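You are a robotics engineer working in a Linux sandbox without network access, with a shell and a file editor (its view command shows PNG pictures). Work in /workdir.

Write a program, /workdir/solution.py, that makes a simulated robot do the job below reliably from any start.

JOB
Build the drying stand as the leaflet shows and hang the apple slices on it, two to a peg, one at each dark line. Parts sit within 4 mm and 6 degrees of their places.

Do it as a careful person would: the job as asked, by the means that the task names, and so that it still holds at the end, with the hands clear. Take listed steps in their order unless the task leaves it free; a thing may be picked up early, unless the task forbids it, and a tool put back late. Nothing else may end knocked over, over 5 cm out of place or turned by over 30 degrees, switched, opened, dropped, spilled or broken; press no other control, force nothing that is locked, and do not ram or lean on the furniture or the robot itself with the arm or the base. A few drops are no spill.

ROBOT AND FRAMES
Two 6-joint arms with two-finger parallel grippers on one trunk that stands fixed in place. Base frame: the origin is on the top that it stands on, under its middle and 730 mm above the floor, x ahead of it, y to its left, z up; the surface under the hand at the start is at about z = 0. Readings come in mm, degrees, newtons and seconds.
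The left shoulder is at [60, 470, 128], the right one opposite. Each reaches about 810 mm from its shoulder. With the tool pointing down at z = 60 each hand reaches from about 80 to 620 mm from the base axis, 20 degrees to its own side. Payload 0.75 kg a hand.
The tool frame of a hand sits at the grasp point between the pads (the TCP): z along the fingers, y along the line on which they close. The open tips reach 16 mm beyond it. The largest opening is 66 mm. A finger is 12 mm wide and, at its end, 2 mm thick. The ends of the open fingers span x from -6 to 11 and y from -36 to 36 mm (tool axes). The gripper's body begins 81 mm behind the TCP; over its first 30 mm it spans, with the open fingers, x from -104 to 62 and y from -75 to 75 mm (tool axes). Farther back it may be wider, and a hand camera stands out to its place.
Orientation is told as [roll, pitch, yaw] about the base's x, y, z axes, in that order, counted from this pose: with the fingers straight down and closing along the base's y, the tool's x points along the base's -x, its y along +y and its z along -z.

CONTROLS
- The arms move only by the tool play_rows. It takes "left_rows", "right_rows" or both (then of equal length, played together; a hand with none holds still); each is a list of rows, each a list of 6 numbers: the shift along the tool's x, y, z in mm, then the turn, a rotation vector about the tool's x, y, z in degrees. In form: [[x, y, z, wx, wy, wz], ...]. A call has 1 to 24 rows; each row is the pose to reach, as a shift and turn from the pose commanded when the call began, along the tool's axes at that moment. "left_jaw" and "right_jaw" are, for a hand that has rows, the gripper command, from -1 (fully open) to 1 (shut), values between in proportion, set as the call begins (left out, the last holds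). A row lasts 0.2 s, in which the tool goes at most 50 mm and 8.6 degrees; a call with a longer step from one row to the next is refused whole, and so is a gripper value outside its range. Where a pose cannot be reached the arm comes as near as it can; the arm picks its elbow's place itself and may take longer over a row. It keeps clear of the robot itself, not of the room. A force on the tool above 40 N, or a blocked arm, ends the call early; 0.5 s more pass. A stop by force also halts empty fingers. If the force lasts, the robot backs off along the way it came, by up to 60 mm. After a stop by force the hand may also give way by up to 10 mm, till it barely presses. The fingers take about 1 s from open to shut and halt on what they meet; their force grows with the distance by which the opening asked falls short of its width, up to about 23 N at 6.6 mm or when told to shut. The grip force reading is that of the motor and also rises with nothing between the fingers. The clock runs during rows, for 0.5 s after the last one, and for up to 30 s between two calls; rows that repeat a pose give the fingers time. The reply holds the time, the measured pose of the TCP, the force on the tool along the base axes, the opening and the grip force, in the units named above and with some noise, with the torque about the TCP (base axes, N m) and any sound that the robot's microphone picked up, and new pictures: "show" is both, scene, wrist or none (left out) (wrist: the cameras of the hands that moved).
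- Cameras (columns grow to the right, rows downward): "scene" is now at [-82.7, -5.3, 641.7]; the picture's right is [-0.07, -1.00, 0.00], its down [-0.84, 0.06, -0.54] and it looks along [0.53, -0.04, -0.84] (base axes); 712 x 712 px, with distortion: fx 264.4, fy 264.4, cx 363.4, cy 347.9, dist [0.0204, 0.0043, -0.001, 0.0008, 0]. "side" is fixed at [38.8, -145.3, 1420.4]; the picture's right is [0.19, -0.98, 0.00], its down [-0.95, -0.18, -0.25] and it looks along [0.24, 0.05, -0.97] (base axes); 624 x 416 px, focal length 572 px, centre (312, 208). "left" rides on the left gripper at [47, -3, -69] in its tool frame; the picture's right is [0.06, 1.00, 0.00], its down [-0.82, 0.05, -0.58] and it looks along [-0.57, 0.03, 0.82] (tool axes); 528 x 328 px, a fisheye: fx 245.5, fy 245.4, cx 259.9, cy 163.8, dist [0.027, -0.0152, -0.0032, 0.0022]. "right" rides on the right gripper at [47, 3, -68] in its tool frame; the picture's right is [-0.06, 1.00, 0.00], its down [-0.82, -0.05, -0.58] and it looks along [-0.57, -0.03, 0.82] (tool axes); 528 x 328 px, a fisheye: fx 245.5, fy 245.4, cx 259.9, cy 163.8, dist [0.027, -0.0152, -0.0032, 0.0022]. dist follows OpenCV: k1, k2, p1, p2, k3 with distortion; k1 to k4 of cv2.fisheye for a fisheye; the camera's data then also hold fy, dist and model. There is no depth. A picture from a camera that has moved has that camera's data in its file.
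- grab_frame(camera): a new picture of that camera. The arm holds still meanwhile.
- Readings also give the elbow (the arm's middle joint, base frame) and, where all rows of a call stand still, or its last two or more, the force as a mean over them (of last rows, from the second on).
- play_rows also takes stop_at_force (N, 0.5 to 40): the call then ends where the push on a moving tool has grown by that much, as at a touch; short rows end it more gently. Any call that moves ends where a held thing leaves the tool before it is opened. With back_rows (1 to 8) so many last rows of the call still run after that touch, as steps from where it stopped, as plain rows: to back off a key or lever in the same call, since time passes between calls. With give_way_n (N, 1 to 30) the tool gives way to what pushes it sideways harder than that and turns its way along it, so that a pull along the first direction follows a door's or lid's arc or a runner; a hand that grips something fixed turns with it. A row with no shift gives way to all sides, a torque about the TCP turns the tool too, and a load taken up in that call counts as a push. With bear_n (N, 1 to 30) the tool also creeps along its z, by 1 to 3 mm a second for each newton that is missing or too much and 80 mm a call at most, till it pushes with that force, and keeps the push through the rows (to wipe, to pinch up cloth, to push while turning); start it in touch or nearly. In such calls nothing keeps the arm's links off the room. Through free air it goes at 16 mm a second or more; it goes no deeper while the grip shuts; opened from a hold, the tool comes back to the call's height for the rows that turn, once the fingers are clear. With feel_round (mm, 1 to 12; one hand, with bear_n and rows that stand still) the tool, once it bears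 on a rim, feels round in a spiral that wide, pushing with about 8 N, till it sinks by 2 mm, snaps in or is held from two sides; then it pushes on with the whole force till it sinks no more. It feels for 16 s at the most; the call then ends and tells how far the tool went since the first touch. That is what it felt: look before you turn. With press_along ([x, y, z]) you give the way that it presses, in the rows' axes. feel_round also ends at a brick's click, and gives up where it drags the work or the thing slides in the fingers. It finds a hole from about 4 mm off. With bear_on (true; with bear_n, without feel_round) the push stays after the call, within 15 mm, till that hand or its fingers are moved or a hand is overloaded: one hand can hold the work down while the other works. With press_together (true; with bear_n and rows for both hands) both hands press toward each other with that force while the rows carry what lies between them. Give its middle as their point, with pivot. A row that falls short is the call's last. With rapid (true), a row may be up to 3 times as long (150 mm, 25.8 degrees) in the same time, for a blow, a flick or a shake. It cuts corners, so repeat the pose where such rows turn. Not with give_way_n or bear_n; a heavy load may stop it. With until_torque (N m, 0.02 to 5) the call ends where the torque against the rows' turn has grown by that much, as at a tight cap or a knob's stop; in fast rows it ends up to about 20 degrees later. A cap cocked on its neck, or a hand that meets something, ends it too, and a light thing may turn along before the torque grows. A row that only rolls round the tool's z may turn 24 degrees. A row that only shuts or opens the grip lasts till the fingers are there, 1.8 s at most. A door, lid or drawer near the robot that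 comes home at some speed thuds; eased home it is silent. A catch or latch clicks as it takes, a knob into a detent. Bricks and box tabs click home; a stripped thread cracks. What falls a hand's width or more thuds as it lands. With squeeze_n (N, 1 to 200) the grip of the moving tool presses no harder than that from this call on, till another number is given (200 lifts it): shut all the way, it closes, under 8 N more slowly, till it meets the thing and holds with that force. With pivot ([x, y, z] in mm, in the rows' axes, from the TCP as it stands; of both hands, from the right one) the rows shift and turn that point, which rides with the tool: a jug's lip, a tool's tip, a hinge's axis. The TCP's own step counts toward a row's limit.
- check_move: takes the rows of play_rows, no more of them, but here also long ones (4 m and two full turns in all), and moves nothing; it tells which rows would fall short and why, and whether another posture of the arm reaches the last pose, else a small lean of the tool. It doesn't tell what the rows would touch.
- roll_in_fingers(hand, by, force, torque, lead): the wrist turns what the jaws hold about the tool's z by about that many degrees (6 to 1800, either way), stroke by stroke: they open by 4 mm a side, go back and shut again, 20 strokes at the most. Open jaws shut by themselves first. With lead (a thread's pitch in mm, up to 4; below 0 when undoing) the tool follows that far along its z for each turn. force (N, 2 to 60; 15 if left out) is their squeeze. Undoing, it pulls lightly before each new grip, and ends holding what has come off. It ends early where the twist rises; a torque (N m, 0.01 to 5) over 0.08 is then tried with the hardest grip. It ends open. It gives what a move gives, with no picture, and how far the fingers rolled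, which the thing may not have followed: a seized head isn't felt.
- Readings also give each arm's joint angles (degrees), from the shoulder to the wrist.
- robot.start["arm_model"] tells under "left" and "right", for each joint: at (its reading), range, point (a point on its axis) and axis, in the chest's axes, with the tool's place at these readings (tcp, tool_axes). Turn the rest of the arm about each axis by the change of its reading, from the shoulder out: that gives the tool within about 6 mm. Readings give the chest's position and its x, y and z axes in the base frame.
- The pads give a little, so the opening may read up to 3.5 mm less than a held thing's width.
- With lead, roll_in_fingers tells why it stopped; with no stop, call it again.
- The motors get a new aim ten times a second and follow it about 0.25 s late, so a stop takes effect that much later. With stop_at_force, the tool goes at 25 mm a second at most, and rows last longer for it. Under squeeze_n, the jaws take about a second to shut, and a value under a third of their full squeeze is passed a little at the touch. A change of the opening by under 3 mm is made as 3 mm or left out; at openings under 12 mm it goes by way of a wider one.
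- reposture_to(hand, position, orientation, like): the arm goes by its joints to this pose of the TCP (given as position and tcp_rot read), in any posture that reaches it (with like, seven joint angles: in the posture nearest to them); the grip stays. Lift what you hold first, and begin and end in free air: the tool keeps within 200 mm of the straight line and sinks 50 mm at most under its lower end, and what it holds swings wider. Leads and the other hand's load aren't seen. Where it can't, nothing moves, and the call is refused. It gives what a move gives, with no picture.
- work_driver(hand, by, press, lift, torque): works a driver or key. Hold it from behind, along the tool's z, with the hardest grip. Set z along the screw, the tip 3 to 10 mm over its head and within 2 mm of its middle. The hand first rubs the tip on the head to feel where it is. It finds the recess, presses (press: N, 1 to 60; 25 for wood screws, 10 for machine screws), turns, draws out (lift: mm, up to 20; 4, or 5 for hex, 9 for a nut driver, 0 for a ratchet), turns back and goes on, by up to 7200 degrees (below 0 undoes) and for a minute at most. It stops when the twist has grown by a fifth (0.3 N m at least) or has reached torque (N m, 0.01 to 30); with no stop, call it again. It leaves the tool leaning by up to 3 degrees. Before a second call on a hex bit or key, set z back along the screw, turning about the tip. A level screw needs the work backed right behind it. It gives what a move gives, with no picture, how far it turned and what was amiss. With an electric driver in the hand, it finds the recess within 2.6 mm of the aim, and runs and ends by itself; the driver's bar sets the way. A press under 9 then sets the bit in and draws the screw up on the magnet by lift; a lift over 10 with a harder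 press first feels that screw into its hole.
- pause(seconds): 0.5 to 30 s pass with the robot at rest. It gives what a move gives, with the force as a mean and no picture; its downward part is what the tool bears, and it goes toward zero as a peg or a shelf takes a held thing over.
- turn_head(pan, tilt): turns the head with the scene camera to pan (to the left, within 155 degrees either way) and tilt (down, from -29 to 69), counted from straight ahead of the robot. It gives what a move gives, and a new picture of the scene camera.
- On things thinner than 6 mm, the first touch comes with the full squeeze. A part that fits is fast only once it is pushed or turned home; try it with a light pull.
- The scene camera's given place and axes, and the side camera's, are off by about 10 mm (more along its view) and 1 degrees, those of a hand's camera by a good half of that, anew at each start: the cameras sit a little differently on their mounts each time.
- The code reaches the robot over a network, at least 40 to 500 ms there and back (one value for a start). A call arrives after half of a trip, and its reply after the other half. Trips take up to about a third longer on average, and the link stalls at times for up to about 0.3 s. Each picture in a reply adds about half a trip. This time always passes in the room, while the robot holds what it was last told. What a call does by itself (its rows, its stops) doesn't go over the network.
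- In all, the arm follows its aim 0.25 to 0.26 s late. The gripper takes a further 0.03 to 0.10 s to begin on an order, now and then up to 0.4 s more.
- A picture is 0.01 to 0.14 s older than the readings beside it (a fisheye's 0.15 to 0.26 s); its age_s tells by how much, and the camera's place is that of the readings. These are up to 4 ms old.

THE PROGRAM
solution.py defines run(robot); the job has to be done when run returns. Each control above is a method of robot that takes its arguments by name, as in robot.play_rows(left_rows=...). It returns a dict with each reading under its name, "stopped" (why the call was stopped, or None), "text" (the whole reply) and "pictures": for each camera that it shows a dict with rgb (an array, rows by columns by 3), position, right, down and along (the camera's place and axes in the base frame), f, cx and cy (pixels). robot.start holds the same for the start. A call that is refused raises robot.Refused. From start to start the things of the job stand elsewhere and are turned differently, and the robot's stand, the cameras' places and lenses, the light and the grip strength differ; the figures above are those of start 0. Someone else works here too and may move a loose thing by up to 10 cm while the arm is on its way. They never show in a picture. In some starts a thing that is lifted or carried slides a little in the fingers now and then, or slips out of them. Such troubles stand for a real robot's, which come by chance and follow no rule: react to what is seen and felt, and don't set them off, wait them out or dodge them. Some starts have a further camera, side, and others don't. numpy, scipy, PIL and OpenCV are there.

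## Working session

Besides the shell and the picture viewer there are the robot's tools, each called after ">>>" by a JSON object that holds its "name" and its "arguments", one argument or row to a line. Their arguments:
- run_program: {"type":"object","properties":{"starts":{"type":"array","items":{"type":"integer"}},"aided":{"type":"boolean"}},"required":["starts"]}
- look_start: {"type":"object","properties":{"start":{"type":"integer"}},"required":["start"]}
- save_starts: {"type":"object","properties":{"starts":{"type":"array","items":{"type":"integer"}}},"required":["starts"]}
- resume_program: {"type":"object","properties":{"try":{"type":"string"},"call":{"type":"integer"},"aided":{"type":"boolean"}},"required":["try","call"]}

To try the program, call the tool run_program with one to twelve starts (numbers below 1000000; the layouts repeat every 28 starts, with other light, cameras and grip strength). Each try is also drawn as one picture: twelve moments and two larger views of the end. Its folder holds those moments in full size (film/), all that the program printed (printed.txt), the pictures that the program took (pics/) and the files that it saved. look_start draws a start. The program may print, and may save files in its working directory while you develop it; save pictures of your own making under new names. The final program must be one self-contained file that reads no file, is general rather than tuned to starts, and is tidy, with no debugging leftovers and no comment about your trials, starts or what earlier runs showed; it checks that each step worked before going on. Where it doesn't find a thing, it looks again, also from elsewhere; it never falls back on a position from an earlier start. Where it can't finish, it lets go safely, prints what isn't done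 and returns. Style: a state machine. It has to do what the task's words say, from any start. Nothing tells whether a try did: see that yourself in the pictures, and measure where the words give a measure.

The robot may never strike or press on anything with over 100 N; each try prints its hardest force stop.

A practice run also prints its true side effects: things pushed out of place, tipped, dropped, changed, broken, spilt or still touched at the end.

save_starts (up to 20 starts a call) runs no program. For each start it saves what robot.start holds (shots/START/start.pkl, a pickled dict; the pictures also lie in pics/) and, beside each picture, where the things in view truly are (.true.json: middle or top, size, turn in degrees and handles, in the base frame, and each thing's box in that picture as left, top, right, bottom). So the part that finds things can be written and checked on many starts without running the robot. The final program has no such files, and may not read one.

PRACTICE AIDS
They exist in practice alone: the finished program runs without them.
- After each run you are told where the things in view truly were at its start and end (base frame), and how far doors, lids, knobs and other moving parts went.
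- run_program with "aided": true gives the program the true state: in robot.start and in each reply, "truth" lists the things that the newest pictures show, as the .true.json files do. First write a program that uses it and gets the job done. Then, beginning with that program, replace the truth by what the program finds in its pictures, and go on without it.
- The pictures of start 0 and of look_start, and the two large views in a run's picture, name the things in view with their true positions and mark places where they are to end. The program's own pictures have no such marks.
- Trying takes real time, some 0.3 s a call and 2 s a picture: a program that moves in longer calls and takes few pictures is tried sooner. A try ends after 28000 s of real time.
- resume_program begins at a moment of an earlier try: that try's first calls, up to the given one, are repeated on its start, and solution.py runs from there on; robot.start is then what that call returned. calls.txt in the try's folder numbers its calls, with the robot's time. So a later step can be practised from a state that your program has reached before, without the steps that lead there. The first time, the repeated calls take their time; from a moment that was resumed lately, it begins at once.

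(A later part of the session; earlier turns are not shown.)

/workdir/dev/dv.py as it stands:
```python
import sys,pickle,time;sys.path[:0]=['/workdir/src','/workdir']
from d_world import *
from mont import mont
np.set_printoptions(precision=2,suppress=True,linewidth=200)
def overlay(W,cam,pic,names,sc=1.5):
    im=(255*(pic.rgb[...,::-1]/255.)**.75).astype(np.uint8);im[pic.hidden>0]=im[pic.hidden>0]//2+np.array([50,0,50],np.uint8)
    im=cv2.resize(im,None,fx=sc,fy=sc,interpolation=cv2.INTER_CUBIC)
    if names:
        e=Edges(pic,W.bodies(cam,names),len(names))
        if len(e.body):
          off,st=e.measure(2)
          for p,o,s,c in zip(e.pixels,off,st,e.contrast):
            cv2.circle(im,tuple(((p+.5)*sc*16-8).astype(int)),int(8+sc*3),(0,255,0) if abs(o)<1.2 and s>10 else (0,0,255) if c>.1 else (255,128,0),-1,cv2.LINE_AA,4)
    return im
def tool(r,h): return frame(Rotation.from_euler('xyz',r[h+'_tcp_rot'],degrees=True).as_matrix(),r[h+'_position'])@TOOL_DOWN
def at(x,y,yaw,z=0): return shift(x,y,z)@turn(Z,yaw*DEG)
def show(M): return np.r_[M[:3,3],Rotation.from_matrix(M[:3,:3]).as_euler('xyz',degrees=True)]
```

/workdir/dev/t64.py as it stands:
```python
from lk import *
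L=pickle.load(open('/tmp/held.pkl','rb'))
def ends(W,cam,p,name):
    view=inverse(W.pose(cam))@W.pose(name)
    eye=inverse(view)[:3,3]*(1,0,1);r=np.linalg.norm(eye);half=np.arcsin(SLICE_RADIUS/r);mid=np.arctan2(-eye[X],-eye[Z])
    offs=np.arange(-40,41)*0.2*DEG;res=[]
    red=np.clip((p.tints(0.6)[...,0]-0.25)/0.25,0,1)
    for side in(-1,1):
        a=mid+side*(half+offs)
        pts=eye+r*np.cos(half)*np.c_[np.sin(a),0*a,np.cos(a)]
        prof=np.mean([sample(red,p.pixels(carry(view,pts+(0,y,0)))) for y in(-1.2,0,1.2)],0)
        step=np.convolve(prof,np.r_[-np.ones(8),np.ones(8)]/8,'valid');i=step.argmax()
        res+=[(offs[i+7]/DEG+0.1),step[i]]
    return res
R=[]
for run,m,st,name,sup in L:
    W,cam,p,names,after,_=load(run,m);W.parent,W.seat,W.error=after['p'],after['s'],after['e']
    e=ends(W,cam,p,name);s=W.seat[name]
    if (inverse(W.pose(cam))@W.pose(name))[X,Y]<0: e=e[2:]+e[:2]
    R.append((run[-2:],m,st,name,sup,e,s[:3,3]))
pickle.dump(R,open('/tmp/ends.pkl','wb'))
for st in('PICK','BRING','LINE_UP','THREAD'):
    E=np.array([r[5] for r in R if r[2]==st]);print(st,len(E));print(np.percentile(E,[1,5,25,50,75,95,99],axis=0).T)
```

```bash
cd /workdir; cat src/g_arms.py src/h_grips.py
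```

```text
from f_plan import *

# ---------------------------------------------------------------- moving and looking

FRICTION = np.array([0.3, 0.5, 0.38, 0.16, 0.12, 0.3]) * DEG
STILL = 0.12 / JOINT_LEVERS
OPEN = 66
CAMERA_MOUNT = spread((3.6, 3.6, 6.5), 0.4)
HEAD_MOUNT = spread((7, 7, 12), 0.8)


class Trouble(Exception):
    """A step did not go as planned."""


def read_tool(reply, hand):
    rotation = Rotation.from_euler("xyz", reply[hand + "_tcp_rot"], degrees=True).as_matrix()
    return frame(rotation, reply[hand + "_position"]) @ TOOL_DOWN


class Drive:
    """Learns how far each soft joint stays off its command: by a bias, and by friction against its way."""

    def __init__(self, hand):
        self.hand, self.command, self.aim, self.way = hand, None, None, np.zeros(6)
        self.play = np.c_[np.zeros(6), FRICTION]
        self.cov = np.tile(np.diag([0.3, 0.08]) ** 2 * DEG ** 2, (6, 1, 1))

    def command_for(self, joints, way):
        return joints - sag(self.hand, joints) - self.play[:, 0] + way * self.play[:, 1]

    def learn(self, before, after, moving):
        travel = abs(after - before) + 0.3 * np.linalg.norm(after - before)
        self.cov += np.diag([1, 0.03]) * (0.025 * DEG + 0.3 * DEG * np.sqrt(np.minimum(travel, 0.5)))[:, None, None] ** 2
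        rows = np.c_[np.ones(6), -self.way]
        surprise = self.command_for(after, self.way) - self.command
        lever = np.einsum("jab,jb->ja", self.cov, rows)
        gain = moving[:, None] * lever / ((lever * rows).sum(1) + (0.08 * DEG) ** 2)[:, None]
        self.play += gain * surprise[:, None]
        self.play[:, 1] = np.clip(self.play[:, 1], 0.2 * FRICTION, 3 * FRICTION)
        self.cov -= gain[:, :, None] * lever[:, None]


class Body:
    """The robot's arms, grippers and cameras, in terms of where the tools truly are."""

    def __init__(self, robot, world):
        self.robot, self.world = robot, world
        self.drives = {hand: Drive(hand) for hand in HANDS}
        self.read(robot.start)

    def read(self, reply):
        self.reply = reply
        for hand in HANDS:
            self.world.read_joints(hand, solve(hand, read_tool(reply, hand)))
            self.world.opening[hand] = reply[hand + "_grip_width"]

    def anchor(self, hand, joints):
        """Commands a posture outright, so that the command is known again."""
        drive = self.drives[hand]
        command = drive.command_for(joints, 0)
        tool = forward(hand, command)
        angles = Rotation.from_matrix((tool @ TOOL_DOWN)[:3, :3]).as_euler("xyz", degrees=True)
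        self.read(self.robot.reposture_to(hand=hand, position=tool[:3, 3].tolist(), orientation=angles.tolist(),
                                          like=np.insert(command * MIRROR[hand] / DEG, 2, 0).tolist()))
        drive.command, drive.aim, drive.way = command, joints, np.zeros(6)

    def play(self, hand, commands, **options):
        drive = self.drives[hand]
        for first in range(0, len(commands), 24):
            part = np.array(commands[first:first + 24])
            rows = [untwist(step) / np.repeat([1, DEG], 3) for step in inverse(forward(hand, drive.command)) @ forward(hand, part)]
            self.read(self.robot.play_rows(**{hand + "_rows": np.array(rows).tolist()},
                                           **(options if first + 24 >= len(commands) else {})))
            drive.command = part[-1]
            if self.reply["stopped"] or "out of reach" in self.reply["text"]:
                drive.command = None
                raise Trouble(f"the {hand} arm was stopped: {self.reply['stopped'] or 'out of reach'}")

    def follow(self, hand, postures, speed, free=True, **options):
        """Moves through postures, as the joints should read them, by at most speed mm in a row.

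        A free move starts from where the arm is and teaches its drive; one in contact goes on from the last aim.
        """
        drive = self.drives[hand]
        if drive.command is None:
            self.anchor(hand, self.world.joints[hand])
        before = self.world.joints[hand]
        commands, moving = [drive.command], np.zeros(6, bool)
        for last, joints in zip([before if free else drive.aim, *postures], postures):
            if leeway(joints) < min(-2.5, leeway(last) - 0.5):
                raise Trouble(f"the {hand} arm can't reach there")
            moving |= abs(joints - last) > STILL
            drive.way = np.where(abs(joints - last) > STILL, np.sign(joints - last), drive.way * moving)
            commands.append(drive.command_for(joints, drive.way))
        drive.aim = postures[-1]
        self.play(hand, paced(hand, np.array(commands), speed) + [commands[-1]] * 2, **options)
        if free:
            drive.learn(before, self.world.joints[hand], moving)

    def slide(self, hand, tool, speed=12, free=True, **options):
        """Moves the tool straight to a pose."""
        start = self.world.true_tool(hand, self.world.joints[hand] if free else self.drives[hand].aim)
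        self.follow(hand, [self.world.joints_for(hand, pose) for pose in between(start, tool)], speed, free, **options)

    def settle(self, hand, tool, spot=np.eye(4), within=(0.7, 0.7, 1.2)):
        """Slides to a pose and corrects what the soft joints leave, till a spot of the tool is within so many mm."""
        for attempt in range(10):
            miss = untwist(inverse(tool @ spot) @ self.world.pose(hand) @ spot)
            if max(np.linalg.norm(miss[:3] / within), np.linalg.norm(miss[3:]) / (0.6 * DEG)) < 1 + attempt / 10:
                break
            self.slide(hand, tool)

    def creep(self, hand, tool, spot, within):
        """Goes on toward a pose with no joint turning back, so that none jumps about within its play.

        The errors of a spot of the tool are weighed against each other by the twist that is within bounds.
        """
        drive, joints = self.drives[hand], self.world.joints[hand]
        miss = untwist(inverse(self.world.pose(hand) @ spot) @ tool @ spot)
        motion = adjoint(inverse(spot)) @ jacobian(hand, joints) * drive.way
        step = drive.way * nnls(motion / within[:, None], miss / within)[0]
        drive.play[:, 0] += drive.command_for(joints, drive.way) - drive.command
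        drive.aim, command = joints + step, drive.command + step
        self.play(hand, paced(hand, np.array([drive.command, command]), 3) + [command] * 2)

    def travel(self, hand, tool, ignore=(), **options):
        """Moves the tool to a pose on a way that keeps clear of everything."""
        world = self.world
        space = Space(world, hand, world.opening[hand], ignore)
        route = space.route(solve(hand, world.pose(hand)), solve(hand, tool))
        if route is None:
            raise Trouble(f"the {hand} arm finds no free way")
        way = np.concatenate([np.linspace(a, b, int(abs(b - a).max() / 0.15) + 2)[1:] for a, b in zip(route, route[1:])])
        self.follow(hand, [world.joints_for(hand, pose) for pose in forward(hand, way)],
                    28 if world.children(hand) else 40, **options)

    def relax(self, hand):
        """Takes the pull off the joints, so that the arm stays where it is."""
        self.drives[hand].aim = self.world.joints[hand]
        self.follow(hand, [self.world.joints[hand]], 12, False)

    def grip(self, hand, opening, squeeze=200):
        self.play(hand, [self.drives[hand].command] * 5, squeeze_n=squeeze, **{hand + "_jaw": max(1 - 2 * opening / OPEN, -1)})

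    def picture(self, camera):
        """A picture from the head, or from a hand that stands still."""
        if camera == "scene":
            picture = Picture(self.robot.grab_frame(camera=camera)["pictures"][camera])
            self.world.head = picture.pose
            return picture
        hand = self.world.parent[camera]
        self.play(hand, [self.drives[hand].command], show="wrist")
        picture = Picture(self.reply["pictures"][hand])
        picture.hide_fingers(inverse(self.world.seat[camera]), self.world.opening[hand])
        return picture


def paced(hand, commands, speed):
    """Rows along a path of commands that start and end gently."""
    tools = forward(hand, commands)
    steps = [max(distance, 6.5 * angle, 1e-6) for distance, angle in map(gap, tools, tools[1:])]
    along = np.r_[0, np.cumsum(np.maximum(steps, abs(np.diff(commands, axis=0)).max(1) * 200))]
    count = int(np.ceil(along[-1] / speed)) + 2 * (along[-1] > 2 * speed)
    strides = np.minimum(np.minimum(np.arange(1, count + 1), np.arange(count, 0, -1)) / 3, 1)
    marks = np.cumsum(strides) / strides.sum() * along[-1]
    return list(np.stack([np.interp(marks, along, column) for column in commands.T], 1))
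from g_arms import *

# ---------------------------------------------------------------- places, grips and the choice between them

HANG = CORE_RADIUS - PEG_RADIUS
UP, FRONT = np.array([0, 0, 1.0]), np.array([0, -1.0, 0])
HALF_TURNS = turn(Z, np.array([0, np.pi]))
ROLLS = turn(Y, np.arange(0, 360, 15) * DEG)
SYMMETRIES = {"foot": HALF_TURNS[:1], "mast": HALF_TURNS, "bar": np.r_[HALF_TURNS, HALF_TURNS @ turn(X, np.pi)],
              "peg": ROLLS, "slice": np.r_[ROLLS, ROLLS @ HALF_TURNS[1]]}

# A part goes to its seat on the place named "on"; it meets that part "depth" before, coming from the side "out".
# It first stops "aside" of that line where it would hide its place from the hand's camera.
Place = collections.namedtuple("Place", "kind on seat out depth aside", defaults=[np.zeros(3)])
PLACES = {"socket": Place("mast", "ground", shift(0, SOCKET_Y, BOARD_TOP), UP, SOCKET_TOP - BOARD_TOP),
          "fork": Place("bar", "socket", shift(z=FORK_FLOOR + 15), UP, MAST_HEIGHT - FORK_FLOOR, 30 * FRONT)}
for hole, hole_x in enumerate(HOLES, 1):
    PLACES[f"hole {hole}"] = Place("peg", "fork", shift(hole_x, -12), FRONT, TENON)
    for row, line in zip(("inner", "outer"), DARK_LINES):
        PLACES[f"{row} line of peg {hole}"] = Place("slice", f"hole {hole}", shift(0, -line, -HANG), FRONT,
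                                                    PEG_LENGTH - line + SLICE_HALF)
STAND_OFF = 20
SLANTS = collections.defaultdict(lambda: (0,), slice=(0, -20, 20))


def working_order(foot):
    """The places in the leaflet's order: far pegs first, and slices in turns that keep the bar in balance."""
    first, last = np.linalg.norm(carry(foot, [(HOLES[0], 0, 0), (HOLES[-1], 0, 0)]) - SHOULDER["right"], axis=1)
    holes = (1, 2, 3, 4) if first > last else (4, 3, 2, 1)
    return (["socket", "fork"] + [f"hole {hole}" for hole in holes]
            + [f"{row} line of peg {holes[i]}" for row in ("inner", "outer") for i in (2, 0, 3, 1)])


def way_in(place, copy, slant, out):
    """A part's pose on its base while it is so far out. A slice is held clear of its peg, and may start slanted."""
    offset = place.out * out + place.aside * (out >= place.depth + STAND_OFF) + UP * HANG * (place.kind == "slice")
    return shift(*offset) @ place.seat @ copy @ turn(X, slant * DEG * np.clip(out / place.depth, 0, 1))


# The tool's pose on a part, the part's width there, the opening to come with, and whether it leaves the joint free.
Grip = collections.namedtuple("Grip", "pose width opening cost fits")


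def make_grip(point, side, lean, short, width, opening, cost, fits=True, way=UPRIGHT):
    """From above a part that lies this way, turned by side and leant about the closing line; short of the point."""
    pose = shift(*point) @ inverse(way) @ turn(Z, side * DEG) @ TOOL_DOWN @ turn(Y, lean * DEG) @ shift(z=-short)
    return Grip(pose, width, opening, cost, fits)


def blindness(y, side, lean):
    """The cost of a grip on a peg whose camera doesn't see well beyond the tenon."""
    return 7 if side > 0 or y < -50 else max(TENON + 14 - y - 50 / np.cos(lean * DEG), 0) / 2


GRIPS = {
    "mast": [make_grip((0, 0, 124), 0, lean, 8, 36, 62, cost)
             for lean, cost in ((-30, 2), (-15, 0.5), (0, 0), (10, 1), (75, 3), (90, 3))]
    + [make_grip((0, 0, height), side, lean, 8, width, 62, 3, lean > 70)
       for height in (70, 95) for side, width in ((0, 36), (90, 24)) for lean in (-90, -60, 45, 60, 75, 90)],
    "bar": [make_grip((x, 0, 2), 0, lean, 8, 24, 52, abs(lean) / 30 + (x < 0) * 2)
            for x in (30, -30) for lean in (-45, -30, -15, 0, 15, 30, 45)]
    + [make_grip((x, 0, 0), 0, lean, 8, 30, 56, 5, False, ON_SIDE) for x in (35, -35) for lean in (-30, 0, 30)],
    "peg": [make_grip((0, y, 0), side, lean, short, 11, 28, blindness(y, side, lean) + abs(lean - 40) / 25 + short / 4, y > -50)
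            for y in (-21, -34, -74) for side in (-90, 90) for lean in (-35, -20, 0, 15, 30, 38, 45, 60) for short in (6, 12)],
    "slice": [make_grip((0, 0, 21), 0, lean, short, 8, 24, cost) for lean, short, cost in ((-30, 9, 2), (0, 9, 0), (30, 9, 2), (0, 13, 4))]
    + [make_grip((0, 0, 21.2), 0, lean, 14, 20, 30, 5, False, ON_SIDE) for lean in (-20, 0, 20)]}

Plan = collections.namedtuple("Plan", "cost hand grip copy slant", defaults=[None, 0])
PASSING, MISSING = 8, 3
LIFT = 45


def rate(space, tools, needs):
    """The cost of each row of tool poses, whose columns need these clearances; infinite where it can't be done."""
    joints = solve(space.hand, tools)
    room = leeway(joints).min(1)
    tightness = (np.maximum(25 - room, 0) / 8) ** 2 + np.maximum(9 - room, 0)
    costs = np.where(room > 0, tightness + tools[:, 0, Z, Z] + 1, np.inf)
    for column, need in enumerate(needs):
        alive = np.isfinite(costs)
        spare = space.clearance(joints[alive, column]) - need
        costs[alive] += np.where(spare > 0, (np.maximum(4 - spare, 0) / 3) ** 2, np.inf)
    return costs


def rate_grips(world, hand, name, grips, poses):
    """The costs, by grip and row of poses, of holding a part at each pose of a row.

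    The hand backs off from the first pose; the last one need only be within reach.
    """
    costs = np.full((len(grips), len(poses)), np.inf)
    for opening in {grip.opening for grip in grips}:
        chosen = [i for i, grip in enumerate(grips) if grip.opening == opening]
        tools = (poses @ np.array([grips[i].pose for i in chosen])[:, None, None]).reshape(-1, *poses.shape[1:])
        tools = np.concatenate([tools[:, :1] @ shift(z=np.array([-25, -60])), tools], 1)
        space = Space(world, hand, opening, world.family(name), other_arm=False)
        costs[chosen] = rate(space, tools, (1, 3) + (0.5,) * (poses.shape[1] - 1)).reshape(len(chosen), -1)
    return costs


def rate_takes(world, hand, name, grips):
    """The costs, by grip and symmetric copy, of lifting a part from where it is."""
    lifts = shift(z=np.array([0, LIFT, -3]))
    return rate_grips(world, hand, name, grips, lifts @ (world.pose(name) @ SYMMETRIES[kind_of(name)])[:, None])


def rate_places(world, hand, name, grips, place, base):
    """The costs, by grip, slant and symmetric copy, of bringing a part home; a hand on its side sees and aims badly."""
    tools = base @ place.seat @ SYMMETRIES[place.kind] @ np.array([grip.pose for grip in grips])[:, None]
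    own = 8 * tools[..., Z, Y] ** 4 + [[0 if grip.fits else np.inf] for grip in grips]
    costs = []
    for slant in SLANTS[place.kind]:
        poses = [base @ way_in(place, SYMMETRIES[place.kind], slant, out)
                 for out in (0, place.depth, place.depth + STAND_OFF, -8)]
        costs.append(rate_grips(world, hand, name, grips, np.stack(poses, 1)) + abs(slant) / 8)
    return np.stack(costs, 1) + own[:, None]


def crowding(kind, giver):
    """The costs, by a taker's grip and its symmetric copy, of its nearness to a giver that holds the part so."""
    distances = []
    for grip in GRIPS[kind]:
        balls = gripper_balls(grip.opening)
        tools = inverse(giver.pose) @ SYMMETRIES[kind] @ grip.pose
        distances.append((gripper_shape(giver.opening).distance(carry(tools, balls[:, :3])) - balls[:, 3]).min(-1))
    distances = np.array(distances)
    return np.where(distances > 10, (np.maximum(35 - distances, 0) / 10) ** 2, np.inf)


@functools.lru_cache(None)
def pair_costs(kind):
    return np.array([crowding(kind, grip).min(1) for grip in GRIPS[kind]])


def rate_onward(world, name, place, base, misses, passes):
    """The costs, by hand and grip, of getting a part home with so many hand-overs at the most.

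    Each time that a hand has missed the place counts against it.
    """
    grips = GRIPS[place.kind]
    own = np.array([grip.cost for grip in grips])
    costs = {hand: rate_places(world, hand, name, grips, place, base).min((1, 2)) + own + MISSING * misses[hand]
             for hand in HANDS}
    for _ in range(passes):
        costs = {hand: np.minimum(costs[hand], PASSING + own / 2 + (costs[OTHER[hand]] + pair_costs(place.kind)).min(1))
                 for hand in HANDS}
    return costs


def plan_picking(world, name, place, base, misses):
    """The best way to pick a part for a place, where it goes with that hand or by way of the other."""
    grips, plans = GRIPS[place.kind], []
    for hand, onward in rate_onward(world, name, place, base, misses, 2).items():
        costs = rate_takes(world, hand, name, grips) + onward[:, None]
        best, copy = np.unravel_index(costs.argmin(), costs.shape)
        plans.append(Plan(costs.min(), hand, grips[best], SYMMETRIES[place.kind][copy]))
    return min(plans, key=lambda plan: plan.cost)


def plan_putting(world, hand, name, grip, place, base, misses):
    """The best way on for a part that a hand holds: with that hand, or with another grip of the other."""
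    own = rate_places(world, hand, name, [grip], place, base)[0] + MISSING * misses[hand]
    passing = PASSING + rate_onward(world, name, place, base, misses, 1)[OTHER[hand]] + crowding(place.kind, grip).min(1)
    slant, copy = np.unravel_index(own.argmin(), own.shape)
    return min(Plan(own.min(), hand, grip, SYMMETRIES[place.kind][copy], SLANTS[place.kind][slant]),
               Plan(passing.min(), OTHER[hand], GRIPS[place.kind][passing.argmin()]), key=lambda plan: plan.cost)


def plan_retaking(world, name, place, base):
    """The best way to take hold of a part that sits near its seat."""
    grips, plans = GRIPS[place.kind], []
    for hand in HANDS:
        costs = rate_places(world, hand, name, grips, place, base)[:, 0] + [[grip.cost] for grip in grips]
        best, copy = np.unravel_index(costs.argmin(), costs.shape)
        plans.append(Plan(costs.min(), hand, grips[best], SYMMETRIES[place.kind][copy]))
    return min(plans, key=lambda plan: plan.cost)


def plan_laying(world, hand, name, grip, origin):
    """A pose to leave a held part at: where it came from, or else on a free spot of the table."""
    kind = kind_of(name)
    spots = np.array(list(itertools.product(range(180, 560, 60), range(-480, 500, 80), (10,))), float)
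    room = np.min([inside_outline(world.outline, spots)] + [SHAPES[kind_of(other)].distance(carry(inverse(world.pose(other)), spots))
                                                          for other in world.things() if other != name], 0)
    spots = spots[np.argsort(abs(np.linalg.norm(spots - SHOULDER[hand], axis=1) - 400) / 4 - np.minimum(room, 150))[:5]]
    laid = [shift(*spot[:2]) @ turn(Z, yaw * DEG) @ way for spot in spots for yaw in range(0, 360, 45) for way in LYING[kind]]
    for choices in ([origin], *(shift(z=drop) @ laid for drop in (0, 7, 15, 25, 40))):
        poses = (np.array(choices)[:, None] @ SYMMETRIES[kind]).reshape(-1, 4, 4)
        costs = rate_grips(world, hand, name, [grip], shift(z=np.array([0, LIFT, -3])) @ poses[:, None])[0]
        if np.isfinite(costs.min()):
            return poses[costs.argmin()]
    return None


ATTITUDES = np.array([turn(Z, way * DEG) @ turn(Y, tilt * DEG) @ turn(Z, (roll - way) * DEG) @ TOOL_DOWN
                      for tilt in (0, 20, 40, 60) for way in range(0, 360, 30 if tilt else 360) for roll in range(0, 360, 30)])
SIGHT = np.array([-np.sin(20 * DEG), 0, np.cos(20 * DEG)])


def plan_view(world, hand, point, distance, side):
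    """A tool pose whose camera sees a point from that far, and as nearly as may be from that side."""
    sights = ATTITUDES[:, :3, :3] @ SIGHT
    tools = frame(position=point - distance * sights) @ ATTITUDES @ shift(*-world.seat[hand + " camera"][:3, 3])
    space = Space(world, hand, world.opening[hand])
    costs = (rate(space, tools[:, None], (TRAVEL_MARGIN + 8,)) + 20 * (1 + sights @ unit(np.array(side, float)))
             + np.linalg.norm((solve(hand, tools) - world.joints[hand]) * JOINT_LEVERS, axis=1) / 300)
    for best in np.argsort(costs)[:40]:
        eye = shift(*(distance * sights[best] - point))
        depth, _ = cast([(shape, eye @ pose) for shape, pose in space.bodies], sights[best][None])
        if np.isfinite(costs[best]) and depth[0] > distance - 50:
            return tools[best]
    return None


def plan_meeting(world, giver, name, held, grip):
    """Where two hands best meet with a part: the giver's tool pose and the taker's symmetric copy of its grip."""
    taker, kind = OTHER[giver], kind_of(name)
    holds = world.seat[name] @ SYMMETRIES[kind] @ grip.pose
    crowded = crowding(kind, held)[[other is grip for other in GRIPS[kind]]][0]
    spots = shift(*np.array(list(itertools.product((260, 340), (-60, 60), (250, 310)))).T)
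    gives = (spots[:, None] @ ATTITUDES).reshape(-1, 4, 4)
    costs = rate(Space(world, giver, world.opening[giver], other_arm=False), gives[:, None], (30,))
    chosen = np.argsort(costs)[:300]
    gives, costs = gives[chosen], costs[chosen, None] + crowded
    takes = (gives[:, None] @ holds)[np.isfinite(costs)]
    costs[np.isfinite(costs)] += rate(Space(world, taker, grip.opening, [name], other_arm=False),
                                      np.stack([takes, takes @ shift(z=-60)], 1), (25, 25))
    best, copy = np.unravel_index(costs.argmin(), costs.shape)
    return (gives[best], SYMMETRIES[kind][copy]) if np.isfinite(costs[best, copy]) else None
```

```bash
cd /workdir; ls runs | tail -30; cat dev/hook.py; cat dev/sm.py
```

```text
025_start61
026_start56
026_start62
027_start65
027_start66
027_start67
027_start68
027_start69
027_start70
027_start71
027_start72
028_start73
028_start74
028_start75
028_start76
028_start77
028_start78
028_start79
028_start80
028_start81
028_start82
028_start83
029_start76
029_start78
029_start82
029_start83
029_start84
029_start85
029_start86
029_start87
"""development wrapper: checkpoints, look dumps, terse log"""
import sys,os,glob,pickle,time,traceback
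sys.path[:0]=['/workdir/src','/workdir/dev','/workdir']
import numpy as np, i_job as J
from dv import overlay,show
import cv2
class Rec:
    def __init__(s,r): s.r=r;s.start=r.start;s.Refused=r.Refused;s.n=0;s.log=[];s.clock=r.start['clock'];s.truth=None
    def __getattr__(s,name):
        f=getattr(s.r,name)
        def g(**k):
            r=f(**k);s.n+=1;s.clock=r.get('clock',s.clock)
            if r.get('truth'): s.truth=r['truth']
            s.log.append((s.n,name,k,{a:b for a,b in r.items() if a not in('pictures','arm_model')}));return r
        return g
F=None
def P(*a): print(*a,file=F);F.flush()
def run(robot,stop=None,dump=True,tweak=None):
    global F
    F=open('log.txt','w');rec=Rec(robot);job=None;os.makedirs('ck',exist_ok=True);os.makedirs('lk',exist_ok=True)
    if robot.start['clock']>0.05:
        for f in sorted(glob.glob('/workdir/runs/*/ck/*.pkl'),key=os.path.getmtime,reverse=True):
            if abs(float(f.split('_')[-1][:-4])-robot.start['clock'])<0.06:
                rec.n,job=pickle.load(open(f,'rb'))
                if np.allclose(job.body.reply['right_position'],robot.start.get('right_position',job.body.reply['right_position']),atol=1): break
                job=None
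        if job is None: print('no checkpoint',robot.start['clock']);return
        job.body.robot=rec;P('resumed',f)
    else: job=J.Job(rec)
    m0=J.World.match;cnt=[0]
    def match(W,cam,pic,names,*a,**k):
        before=pickle.dumps(W) if dump else None;t=time.time()
        sup=m0(W,cam,pic,names,*a,**k);cnt[0]+=1
        P('   m%d c%d %s'%(cnt[0],rec.n,cam[0]),' '.join('%s:%.2f'%(n.replace('slice','s').replace('peg','p'),v) for n,v in sup.items()))
        if dump and (not a or dump>1):
            if not hasattr(pic,'file'):
                pic.file=os.path.abspath('lk/p%03d.pkl'%cnt[0]);d=dict(pic.__dict__,blurred={},rgb=pic.rgb.astype(np.uint8));pickle.dump(d,open(pic.file,'wb'))
            pickle.dump((before,cam,pic.file,names,{k:v for k,v in zip('p s e'.split(),W.state()[:3])},rec.truth),open('lk/m%03d.pkl'%cnt[0],'wb'))
        return sup
    J.World.match=match;J.print=P
    l0=J.Drive.learn
    def learn(d,b,a,mv):
        e=J.untwist(J.inverse(J.forward(d.hand,d.aim))@J.forward(d.hand,a))
        P('      c%d %s moved %.1f miss %.2f mm %.2f deg'%(rec.n,d.hand[0],J.gap(J.forward(d.hand,b),J.forward(d.hand,a))[0],np.linalg.norm(e[:3]),np.linalg.norm(e[3:])/J.DEG),((a-d.aim)/J.DEG).round(2),d.way.astype(int));l0(d,b,a,mv)
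    J.Drive.learn=learn
    def offset(j): return J.untwist(J.inverse(j.world.pose(j.base)@j.place.seat)@j.world.pose(j.part)@J.inverse(j.plan.copy)@J.shift(*J.TIPS[j.place.kind]))/np.repeat([1,J.DEG],3)-np.r_[J.TIPS[j.place.kind],0,0,0]
    g0=J.Job.gauge
    def gauge(j):
        r=g0(j);P('    ',offset(j).round(1),j.body.reply[j.hand+'_wrist_force']);return r
    J.Job.gauge=gauge
    l1=J.Job.locate
    def locate(j,h):
        r=l1(j,h);P('seated' if r>=J.IN_PLACE else 'unseen',(J.untwist(J.inverse(j.place.seat)@j.world.seat[j.part])/np.repeat([1,J.DEG],3)).round(1));return r
    J.Job.locate=locate
    if tweak: tweak(job)
    t0=time.time()
    try:
        while job.state!=J.State.DONE:
            job.body.robot=None;job.picture=None;job.body.reply={k:v for k,v in job.body.reply.items() if k!='pictures' or job.state==J.State.PREPARE}
            pickle.dump((rec.n,job),open('ck/%04d_%s_%.1f.pkl'%(rec.n,job.state.name,rec.clock),'wb'));job.body.robot=rec
            P('== c%d t%.0f real%.0f %s %s %s %s'%(rec.n,rec.clock,time.time()-t0,job.state.name,job.part,job.goal,job.hand))
            if stop and stop(job): break
            if job.state in(J.State.PUSH,J.State.THREAD): P('push',offset(job).round(1))
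            job.step()
    except Exception: P(traceback.format_exc());print(traceback.format_exc()[-400:])
    pickle.dump(rec.log,open('calls.pkl','wb'))
    P('undone',job.undone());print('undone',job.undone(),'end',job.state.name,len(job.filled)-1,'calls',rec.n,'real %.0f'%(time.time()-t0))
"""terse summary of a run's log"""
import sys,glob,re
for d in sorted(sum((glob.glob(f'/workdir/runs/{a}*') for a in sys.argv[1:]),[])):
    print('#',d.split('/')[-1]);line='';lastm=''
    for l in open(d+'/log.txt'):
        l=l.rstrip()
        if l.startswith('=='):
            w=l.split();st=w[4]
            if st in('PICK','ADJUST'): print(line);line=f'{w[1]} '+'ADJUST '*(st=='ADJUST')+''.join(x[0] if not x.isdigit() else x for x in w[6:-1] if x not in('line','of','peg'))+' '
            elif st=='DECIDE': line+=w[-1][0].upper()
            elif st in('HAND_OVER','LINE_UP','PUSH','THREAD','RECOVER','SEEK','CHECK','WITHDRAW','PUT_DOWN','INSPECT','GIVE_UP'): line+={'HAND_OVER':'>','LINE_UP':' l','PUSH':'p','THREAD':'t'}.get(st,' '+st)
        elif re.match(r' +m\d+ ',l): lastm=l.strip()
        elif re.match(r' +c\d+ |push',l): pass
        elif l.startswith('     ['):
            v=[float(x) for x in l[l.index('[')+1:l.index(']')].split()];line+='%.0f,'%(v[2] if re.match(r'c\d+ (ADJUST )?[sf] ',line) else -v[1])
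        elif l.startswith('seated'): line+=' '+re.sub(r' +',' ',l[7:])
        elif l.startswith('unseen'): line+=' unseen<'+lastm[:60]+'>'
        else: line+='\n   !! '+l[:150]+(' <'+lastm[:110]+'>' if 'should be' in l else '')+'\n   '
    print(line)
```

```bash
cd /workdir; wc -l runs/029_start84/log.txt; grep -n "Trouble\|WITHDRAW\|ADJUST\|PUT_DOWN\|SEEK" runs/029_start84/log.txt | cut -c1-200 | head -60; cat dev/t63.py dev/t75.py
```

```text
972 runs/029_start84/log.txt
629:Trouble in THREAD: the slice2 is not where it should be
631:== c480 t1046 real1268 WITHDRAW slice2 outer line of peg 1 right
650:Trouble in THREAD: the slice2 is not where it should be
652:== c495 t1072 real1300 WITHDRAW slice2 outer line of peg 1 right
656:Trouble in WITHDRAW: the slice2 is not where it should be
660:== c506 t1098 real1331 PUT_DOWN slice2 outer line of peg 1 right
665:Trouble in PUT_DOWN: the rack is not where it should be
694:Trouble in THREAD: the slice2 is not where it should be
696:== c532 t1153 real1395 WITHDRAW slice2 outer line of peg 1 right
700:Trouble in WITHDRAW: the slice2 is not where it should be
704:== c543 t1178 real1425 PUT_DOWN slice2 outer line of peg 1 right
709:Trouble in PUT_DOWN: the rack is not where it should be
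738:Trouble in THREAD: the slice2 is not where it should be
740:== c570 t1236 real1497 WITHDRAW slice2 outer line of peg 1 right
741:Trouble in WITHDRAW: the right arm can't reach there
743:== c575 t1243 real1505 WITHDRAW slice2 outer line of peg 1 right
792:== c592 t1273 real1537 ADJUST slice2 outer line of peg 1 None
968:== c690 t1504 real1774 ADJUST slice2 outer line of peg 1 None
"""collect looks at held slices"""
from lk import *
import re
out=[]
for d in sorted(glob.glob('/workdir/runs/02[578]_*')):
    run=d.split('/')[-1];st='';seen=set()
    for l in open(d+'/log.txt'):
        if l.startswith('=='): st=l.split()[4]
        m=re.match(r' +m(\d+) c(\d+) [lr] s(\d):([\d.]+)$',l.rstrip())
        if m and st in('PICK','BRING','LINE_UP','THREAD','HAND_OVER'):
            try: W,cam,p,names,after,_=load(run,int(m[1]))
            except FileNotFoundError: continue
            if W.parent[names[0]] in HANDS and m[2] not in seen:
                seen.add(m[2]);out.append((run,int(m[1]),st,names[0],float(m[4])))
pickle.dump(out,open('/tmp/held.pkl','wb'));print(len(out))
from lk import *
L=pickle.load(open('/tmp/held.pkl','rb'))
src=open('t64.py').read();exec(src[src.index('def ends'):src.index('R=[]')])
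np.set_printoptions(precision=1)
n=0
for run,m,st,name,sup in L:
    W,cam,p,names,after,_=load(run,m);seat=W.seat[name]
    sl=slice_slide(p,inverse(W.pose(cam))@W.pose(name))
    if not sl.any(): continue
    n+=1;into=adjoint(inverse(seat));W.seat[name]=seat@shift(*sl);p0=W.seat[name][:3,3];W.loosen(name,into@i_job.GRIP_PLAY@into.T)
    s=W.match(cam,p,names).get(name,0);e=ends(W,cam,p,name)
    if s<0.85 or s<sup or np.linalg.norm(sl)>6 or np.linalg.norm(W.seat[name][:3,3]-p0)>2.5: print(run[-2:],m,st,sup,'->%.2f'%s,seat[:3,3],p0,W.seat[name][:3,3],np.array(e[::2]))
print(n)
```

```bash
cd /workdir; sed -n 604,800p runs/029_start84/log.txt | cut -c1-170 | grep -v "^      c" 
```

```text
   m276 c465 r s2:0.93
== c465 t1014 real1229 DECIDE slice2 outer line of peg 1 right
== c465 t1014 real1229 BRING slice2 outer line of peg 1 right
   m277 c468 r bar:0.96 p3:0.94 s0:0.93
   m278 c468 r s2:0.66
   m279 c468 r s2:0.68
== c468 t1026 real1243 LINE_UP slice2 outer line of peg 1 right
   m280 c470 r bar:0.52 p2:0.86 s1:1.00 p3:0.57 s0:0.93
   m281 c470 r bar:1.00 p2:0.88 s1:1.00 p3:0.60 s0:0.94
   m282 c470 r bar:0.62 p2:0.91 s1:0.96 p3:0.65 s0:0.95
   m283 c470 r s2:0.60
   m284 c470 r s2:0.62
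   m285 c473 r bar:0.64 p2:0.98 s1:0.98 p3:0.85 s0:0.92
   m286 c473 r s2:0.61
   m287 c473 r s2:0.63
== c474 t1036 real1257 THREAD slice2 outer line of peg 1 right
push [  1.2 -36.5   6.7  -5.1  -0.2  19.2]
   m288 c476 r bar:0.73 p2:0.94 s1:0.79 p3:0.88 s0:0.86
   m289 c476 r s2:0.37
   m290 c476 r s2:0.39
Trouble in THREAD: the slice2 is not where it should be
== c476 t1040 real1262 RECOVER slice2 outer line of peg 1 right
== c480 t1046 real1268 WITHDRAW slice2 outer line of peg 1 right
   m291 c483 r bar:0.71 p2:0.92 s1:1.00 p3:0.82 s0:0.93
   m292 c483 r s2:0.57
   m293 c483 r s2:0.61
     [  7.2 -52.7   6.5  -3.1  -0.8  14.8] [-7.9, -9.4, -2.7]
== c483 t1052 real1276 LINE_UP slice2 outer line of peg 1 right
   m294 c485 r bar:0.61 p2:0.94 p3:0.84 s0:0.94
   m295 c485 r s2:0.64
   m296 c485 r s2:0.67
   m297 c488 r bar:0.59 p2:0.98 s1:1.00 p3:0.81 s0:0.90
   m298 c488 r s2:0.62
   m299 c488 r s2:0.61
== c489 t1062 real1287 THREAD slice2 outer line of peg 1 right
push [  1.3 -36.9   7.3  -5.1  -0.8  19.5]
   m300 c491 r bar:0.71 p2:0.95 s1:0.83 p3:0.88 s0:0.79
   m301 c491 r s2:0.35
   m302 c491 r s2:0.32
Trouble in THREAD: the slice2 is not where it should be
== c491 t1066 real1293 RECOVER slice2 outer line of peg 1 right
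== c495 t1072 real1300 WITHDRAW slice2 outer line of peg 1 right
   m303 c498 r bar:0.63 p2:0.92 p3:0.84 s0:0.95
   m304 c498 r s2:0.53
   m305 c498 r s2:0.53
Trouble in WITHDRAW: the slice2 is not where it should be
== c498 t1079 real1309 RECOVER slice2 outer line of peg 1 right
   m306 c506 r s2:0.97
== c506 t1098 real1331 PUT_DOWN slice2 outer line of peg 1 right
   m307 c508 r rack:0.00 s3:0.64 s7:0.86
   m308 c508 r rack:0.02 s3:0.92 s7:0.97
   m309 c508 r rack:0.06 s3:0.94 s7:0.69
Trouble in PUT_DOWN: the rack is not where it should be
== c508 t1104 real1339 RECOVER slice2 outer line of peg 1 right
   m310 c515 r s2:0.97
== c515 t1118 real1354 SURVEY slice2 outer line of peg 1 right
   m311 c516 s foot:0.96 mast:0.72 bar:0.83 s5:0.71 s4:0.59 s6:0.65 p2:0.94 s1:0.67 p3:0.80 s0:0.79
   m312 c516 s rack:0.98 s3:0.61 s7:0.59
   m313 c516 s rest:0.94
== c516 t1118 real1356 CHOOSE slice2 outer line of peg 1 right
== c516 t1118 real1356 DECIDE slice2 outer line of peg 1 right
== c516 t1118 real1356 BRING slice2 outer line of peg 1 right
   m314 c519 r p2:0.96 p3:0.90 s0:0.93
   m315 c519 r s2:0.65
   m316 c519 r s2:0.65
== c519 t1132 real1371 LINE_UP slice2 outer line of peg 1 right
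   m317 c521 r bar:0.57 p2:0.94 p3:0.87 s0:0.93
   m318 c521 r s2:0.62
   m319 c521 r s2:0.63
   m320 c524 r bar:0.64 p2:1.00 s1:0.98 p3:0.79 s0:0.87
   m321 c524 r s2:0.57
   m322 c524 r s2:0.61
== c526 t1142 real1383 THREAD slice2 outer line of peg 1 right
push [ -0.9 -36.8   5.4  -5.2   0.2  19.3]
   m323 c528 r bar:0.49 p2:0.91 s1:0.91 p3:0.78 s0:0.85
   m324 c528 r s2:0.38
   m325 c528 r s2:0.32
Trouble in THREAD: the slice2 is not where it should be
== c528 t1146 real1389 RECOVER slice2 outer line of peg 1 right
== c532 t1153 real1395 WITHDRAW slice2 outer line of peg 1 right
   m326 c535 r bar:0.52 p2:0.85 p3:0.86 s0:0.94
   m327 c535 r s2:0.51
   m328 c535 r s2:0.51
Trouble in WITHDRAW: the slice2 is not where it should be
== c535 t1159 real1403 RECOVER slice2 outer line of peg 1 right
   m329 c543 r s2:0.97
== c543 t1178 real1425 PUT_DOWN slice2 outer line of peg 1 right
   m330 c546 r rack:0.38 s3:0.59
   m331 c546 r rack:0.44 s3:0.89
   m332 c546 r rack:0.40 s3:0.86
Trouble in PUT_DOWN: the rack is not where it should be
== c546 t1187 real1435 RECOVER slice2 outer line of peg 1 right
   m333 c554 r s2:0.97
== c554 t1203 real1453 SURVEY slice2 outer line of peg 1 right
   m334 c555 s foot:0.94 mast:0.75 bar:0.84 s5:0.80 s4:0.62 s6:0.75 p2:0.94 s1:0.69 p3:0.84 s0:0.79
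   m335 c555 s rack:0.98 s3:0.60 s7:0.56
   m336 c555 s rest:0.94
== c555 t1203 real1455 CHOOSE slice2 outer line of peg 1 right
== c555 t1203 real1455 DECIDE slice2 outer line of peg 1 right
== c555 t1203 real1456 BRING slice2 outer line of peg 1 right
   m337 c558 r p3:0.91 s0:0.94
   m338 c558 r s2:0.64
   m339 c558 r s2:0.64
== c558 t1216 real1472 LINE_UP slice2 outer line of peg 1 right
   m340 c560 r bar:0.52 p2:0.93 p3:0.87 s0:0.92
   m341 c560 r s2:0.64
   m342 c560 r s2:0.63
   m343 c563 r bar:0.64 p2:1.00 s1:0.98 p3:0.81 s0:0.91
   m344 c563 r s2:0.57
   m345 c563 r s2:0.59
== c564 t1225 real1484 THREAD slice2 outer line of peg 1 right
push [  2.6 -35.2   6.1  -5.5   0.3  18.9]
   m346 c566 r bar:0.70 p2:0.97 s1:0.86 p3:0.94 s0:0.82
   m347 c566 r s2:0.38
   m348 c566 r s2:0.33
Trouble in THREAD: the slice2 is not where it should be
== c566 t1229 real1490 RECOVER slice2 outer line of peg 1 right
== c570 t1236 real1497 WITHDRAW slice2 outer line of peg 1 right
Trouble in WITHDRAW: the right arm can't reach there
== c571 t1237 real1498 RECOVER slice2 outer line of peg 1 right
== c575 t1243 real1505 WITHDRAW slice2 outer line of peg 1 right
== c575 t1243 real1505 RELEASE slice2 outer line of peg 1 right
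   m349 c580 r bar:0.84 p2:0.92 s1:0.96 p3:0.97 s0:0.90 s2:0.81
   m350 c580 r s2:0.00
   m351 c580 r s2:0.05
   m352 c580 r s2:0.57
   m353 c580 r s2:0.78
seated [  0.6 -18.   -0.3   1.1   0.    8.4]
== c580 t1251 real1517 CHOOSE slice2 outer line of peg 1 None
== c580 t1251 real1517 CHECK slice2 outer line of peg 1 None
   m354 c583 r mast:1.00 bar:0.90 p2:0.93 s1:0.86 p3:0.94 s0:0.88 s2:0.81
seated [-0.1 -1.5 -0.1  2.5 -0.  -1.5]
== c583 t1257 real1521 CHOOSE peg3 hole 1 None
== c583 t1257 real1521 CHECK peg3 hole 1 None
   m355 c585 r mast:1.00 bar:0.91 p2:0.96 s1:0.90 p3:0.94 s0:0.90 s2:0.78
seated [-0.1 -1.5 -0.   2.3  0.  -1.5]
== c585 t1259 real1524 CHOOSE peg3 hole 1 None
== c585 t1259 real1524 CHECK peg3 hole 1 None
   m356 c588 r foot:0.83 mast:0.84 bar:0.92 p2:0.91 s1:0.87 p3:0.85 s0:0.98 s2:0.00
   m357 c588 r foot:0.83 mast:0.83 bar:0.91 p2:0.91 s1:0.88 p3:0.86 s0:0.98 s2:0.02
   m358 c588 r foot:0.88 mast:0.72 bar:0.91 p2:0.91 s1:0.90 p3:0.75 s0:0.98 s2:0.81
   m359 c588 r s2:0.00
   m360 c588 r s2:0.10
   m361 c588 r s2:0.41
   m362 c588 r s2:0.55
seated [  1.5 -12.3   0.4   5.   -0.    8.5]
   m363 c590 r foot:0.79 mast:0.74 bar:0.93 p2:0.80 s1:0.88 p3:0.73 s0:0.96 s2:0.00
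   m364 c590 r foot:0.85 mast:0.73 bar:0.93 p2:0.77 s1:0.86 p3:0.71 s0:0.96 s2:0.76
   m365 c590 r foot:0.85 mast:0.73 bar:0.93 p2:0.77 s1:0.86 p3:0.67 s0:0.98 s2:0.78
   m366 c590 r s2:0.00
   m367 c590 r s2:0.08
   m368 c590 r s2:0.73
   m369 c590 r s2:0.77
seated [  1.1 -11.5  -0.    6.1  -0.    7.8]
   m370 c592 r foot:0.83 mast:0.72 bar:0.93 p2:0.80 s1:0.85 p3:0.68 s0:0.98 s2:0.00
   m371 c592 r foot:0.84 mast:0.72 bar:0.93 p2:0.88 s1:0.87 p3:0.68 s0:0.98 s2:0.74
   m372 c592 r foot:0.80 mast:0.74 bar:0.93 p2:0.57 s1:0.87 p3:0.69 s0:0.98 s2:0.00
   m373 c592 r s2:0.00
   m374 c592 r s2:0.02
   m375 c592 r s2:0.77
   m376 c592 r s2:0.74
seated [  1.2 -11.2  -0.2   5.3  -0.    8.2]
== c592 t1273 real1537 ADJUST slice2 outer line of peg 1 None
== c592 t1273 real1537 CHOOSE slice2 outer line of peg 1 None
== c592 t1273 real1537 PICK slice2 outer line of peg 4 None
   m377 c595 r rack:0.18 s7:0.81
   m378 c597 r rack:0.12 s3:1.00 s7:0.93
```

```bash
cd /workdir; cat dev/t64.py; cat dev/t70.py; cat dev/lk.py; cat dev/ed.py; ls /tmp/held.pkl; grep -n "slice" src/b_shapes.py | head -20
```

```text
from lk import *
L=pickle.load(open('/tmp/held.pkl','rb'))
def ends(W,cam,p,name):
    view=inverse(W.pose(cam))@W.pose(name)
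    eye=inverse(view)[:3,3]*(1,0,1);r=np.linalg.norm(eye);half=np.arcsin(SLICE_RADIUS/r);mid=np.arctan2(-eye[X],-eye[Z])
    offs=np.arange(-40,41)*0.2*DEG;res=[]
    red=np.clip((p.tints(0.6)[...,0]-0.25)/0.25,0,1)
    for side in(-1,1):
        a=mid+side*(half+offs)
        pts=eye+r*np.cos(half)*np.c_[np.sin(a),0*a,np.cos(a)]
        prof=np.mean([sample(red,p.pixels(carry(view,pts+(0,y,0)))) for y in(-1.2,0,1.2)],0)
        step=np.convolve(prof,np.r_[-np.ones(8),np.ones(8)]/8,'valid');i=step.argmax()
        res+=[(offs[i+7]/DEG+0.1),step[i]]
    return res
R=[]
for run,m,st,name,sup in L:
    W,cam,p,names,after,_=load(run,m);W.parent,W.seat,W.error=after['p'],after['s'],after['e']
    e=ends(W,cam,p,name);s=W.seat[name]
    if (inverse(W.pose(cam))@W.pose(name))[X,Y]<0: e=e[2:]+e[:2]
    R.append((run[-2:],m,st,name,sup,e,s[:3,3]))
pickle.dump(R,open('/tmp/ends.pkl','wb'))
for st in('PICK','BRING','LINE_UP','THREAD'):
    E=np.array([r[5] for r in R if r[2]==st]);print(st,len(E));print(np.percentile(E,[1,5,25,50,75,95,99],axis=0).T)
from lk import *
ims=[];lab=[]
for a in sys.argv[1:]:
    run,m=a.split(':')
    W,cam,p,names,after,_=load(run[:3]+'_start'+run[3:],int(m));W.parent,W.seat,W.error=after['p'],after['s'],after['e']
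    h=p.hidden.copy();im=overlay(W,cam,p,names,2.5);p.hidden[:]=0;raw=overlay(W,cam,p,[],2.5)
    ims.append(np.hstack([x[100:560,590:730] for x in(raw,im)]));lab.append(a)
mont(ims,'/workdir/v/a.png',6,1,labels=lab)
"""python lk.py RUN scale cols [crop=x0,y0,x1,y1] m1 m2r(raw) m3n(rematch) ..."""
from dv import *
import i_job,glob
def load(run,m):
    d=glob.glob(f'/workdir/runs/{run}*')[0]
    before,cam,pf,names,after,truth=pickle.load(open(f'{d}/lk/m{m:03d}.pkl','rb'));W=pickle.loads(before)
    if "outline" not in W.__dict__: W.lay_table(W.table if W.table is not None else 2000.0*np.array([(-1,-1),(-1,1),(1,1),(1,-1)]))
    p=Picture.__new__(Picture);p.__dict__=pickle.load(open(pf,'rb'));p.rgb=p.rgb.astype(np.float32)
    return W,cam,p,names,after,truth
if __name__=='__main__':
    run,sc,cols=sys.argv[1],float(sys.argv[2]),int(sys.argv[3]);ims=[];crop=None;lab=[]
    for a in sys.argv[4:]:
        if a.startswith('crop='): crop=[int(int(v)*sc) for v in a[5:].split(',')];continue
        W,cam,p,names,after,truth=load(run,int(a.rstrip('rnb')))
        if a[-1]=='n': print(a,{k:round(v,2) for k,v in W.match(cam,p,names).items()})
        elif a[-1]!='b': W.parent,W.seat,W.error=after['p'],after['s'],after['e']
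        if a[-1]=='r': p.hidden[:]=0
        im=overlay(W,cam,p,[] if a[-1]=='r' else [n for n in W.things() if n!='leaflet'],sc)
        ims.append(im[crop[1]:crop[3],crop[0]:crop[2]] if crop else im);lab.append(a)
    mont(ims,'/workdir/v/a.png',cols,1,labels=lab)
def sub(p,*pairs):
    p='/workdir/src/'+p if '/' not in p else p
    s=open(p).read()
    for a,b in pairs:
        if isinstance(a,tuple): a=s[s.index(a[0]):s.index(a[1],s.index(a[0])) if a[1] else None]
        assert s.count(a)==1,(p,a,s.count(a))
        s=s.replace(a,b)
    open(p,'w').write(s)
/tmp/held.pkl
213:def slice_shape():
238:    """The slices face along y."""
260:          "slice": slice_shape(), "rest": rest_shape(), "rack": rack_shape(), "leaflet": leaflet_shape()}
```

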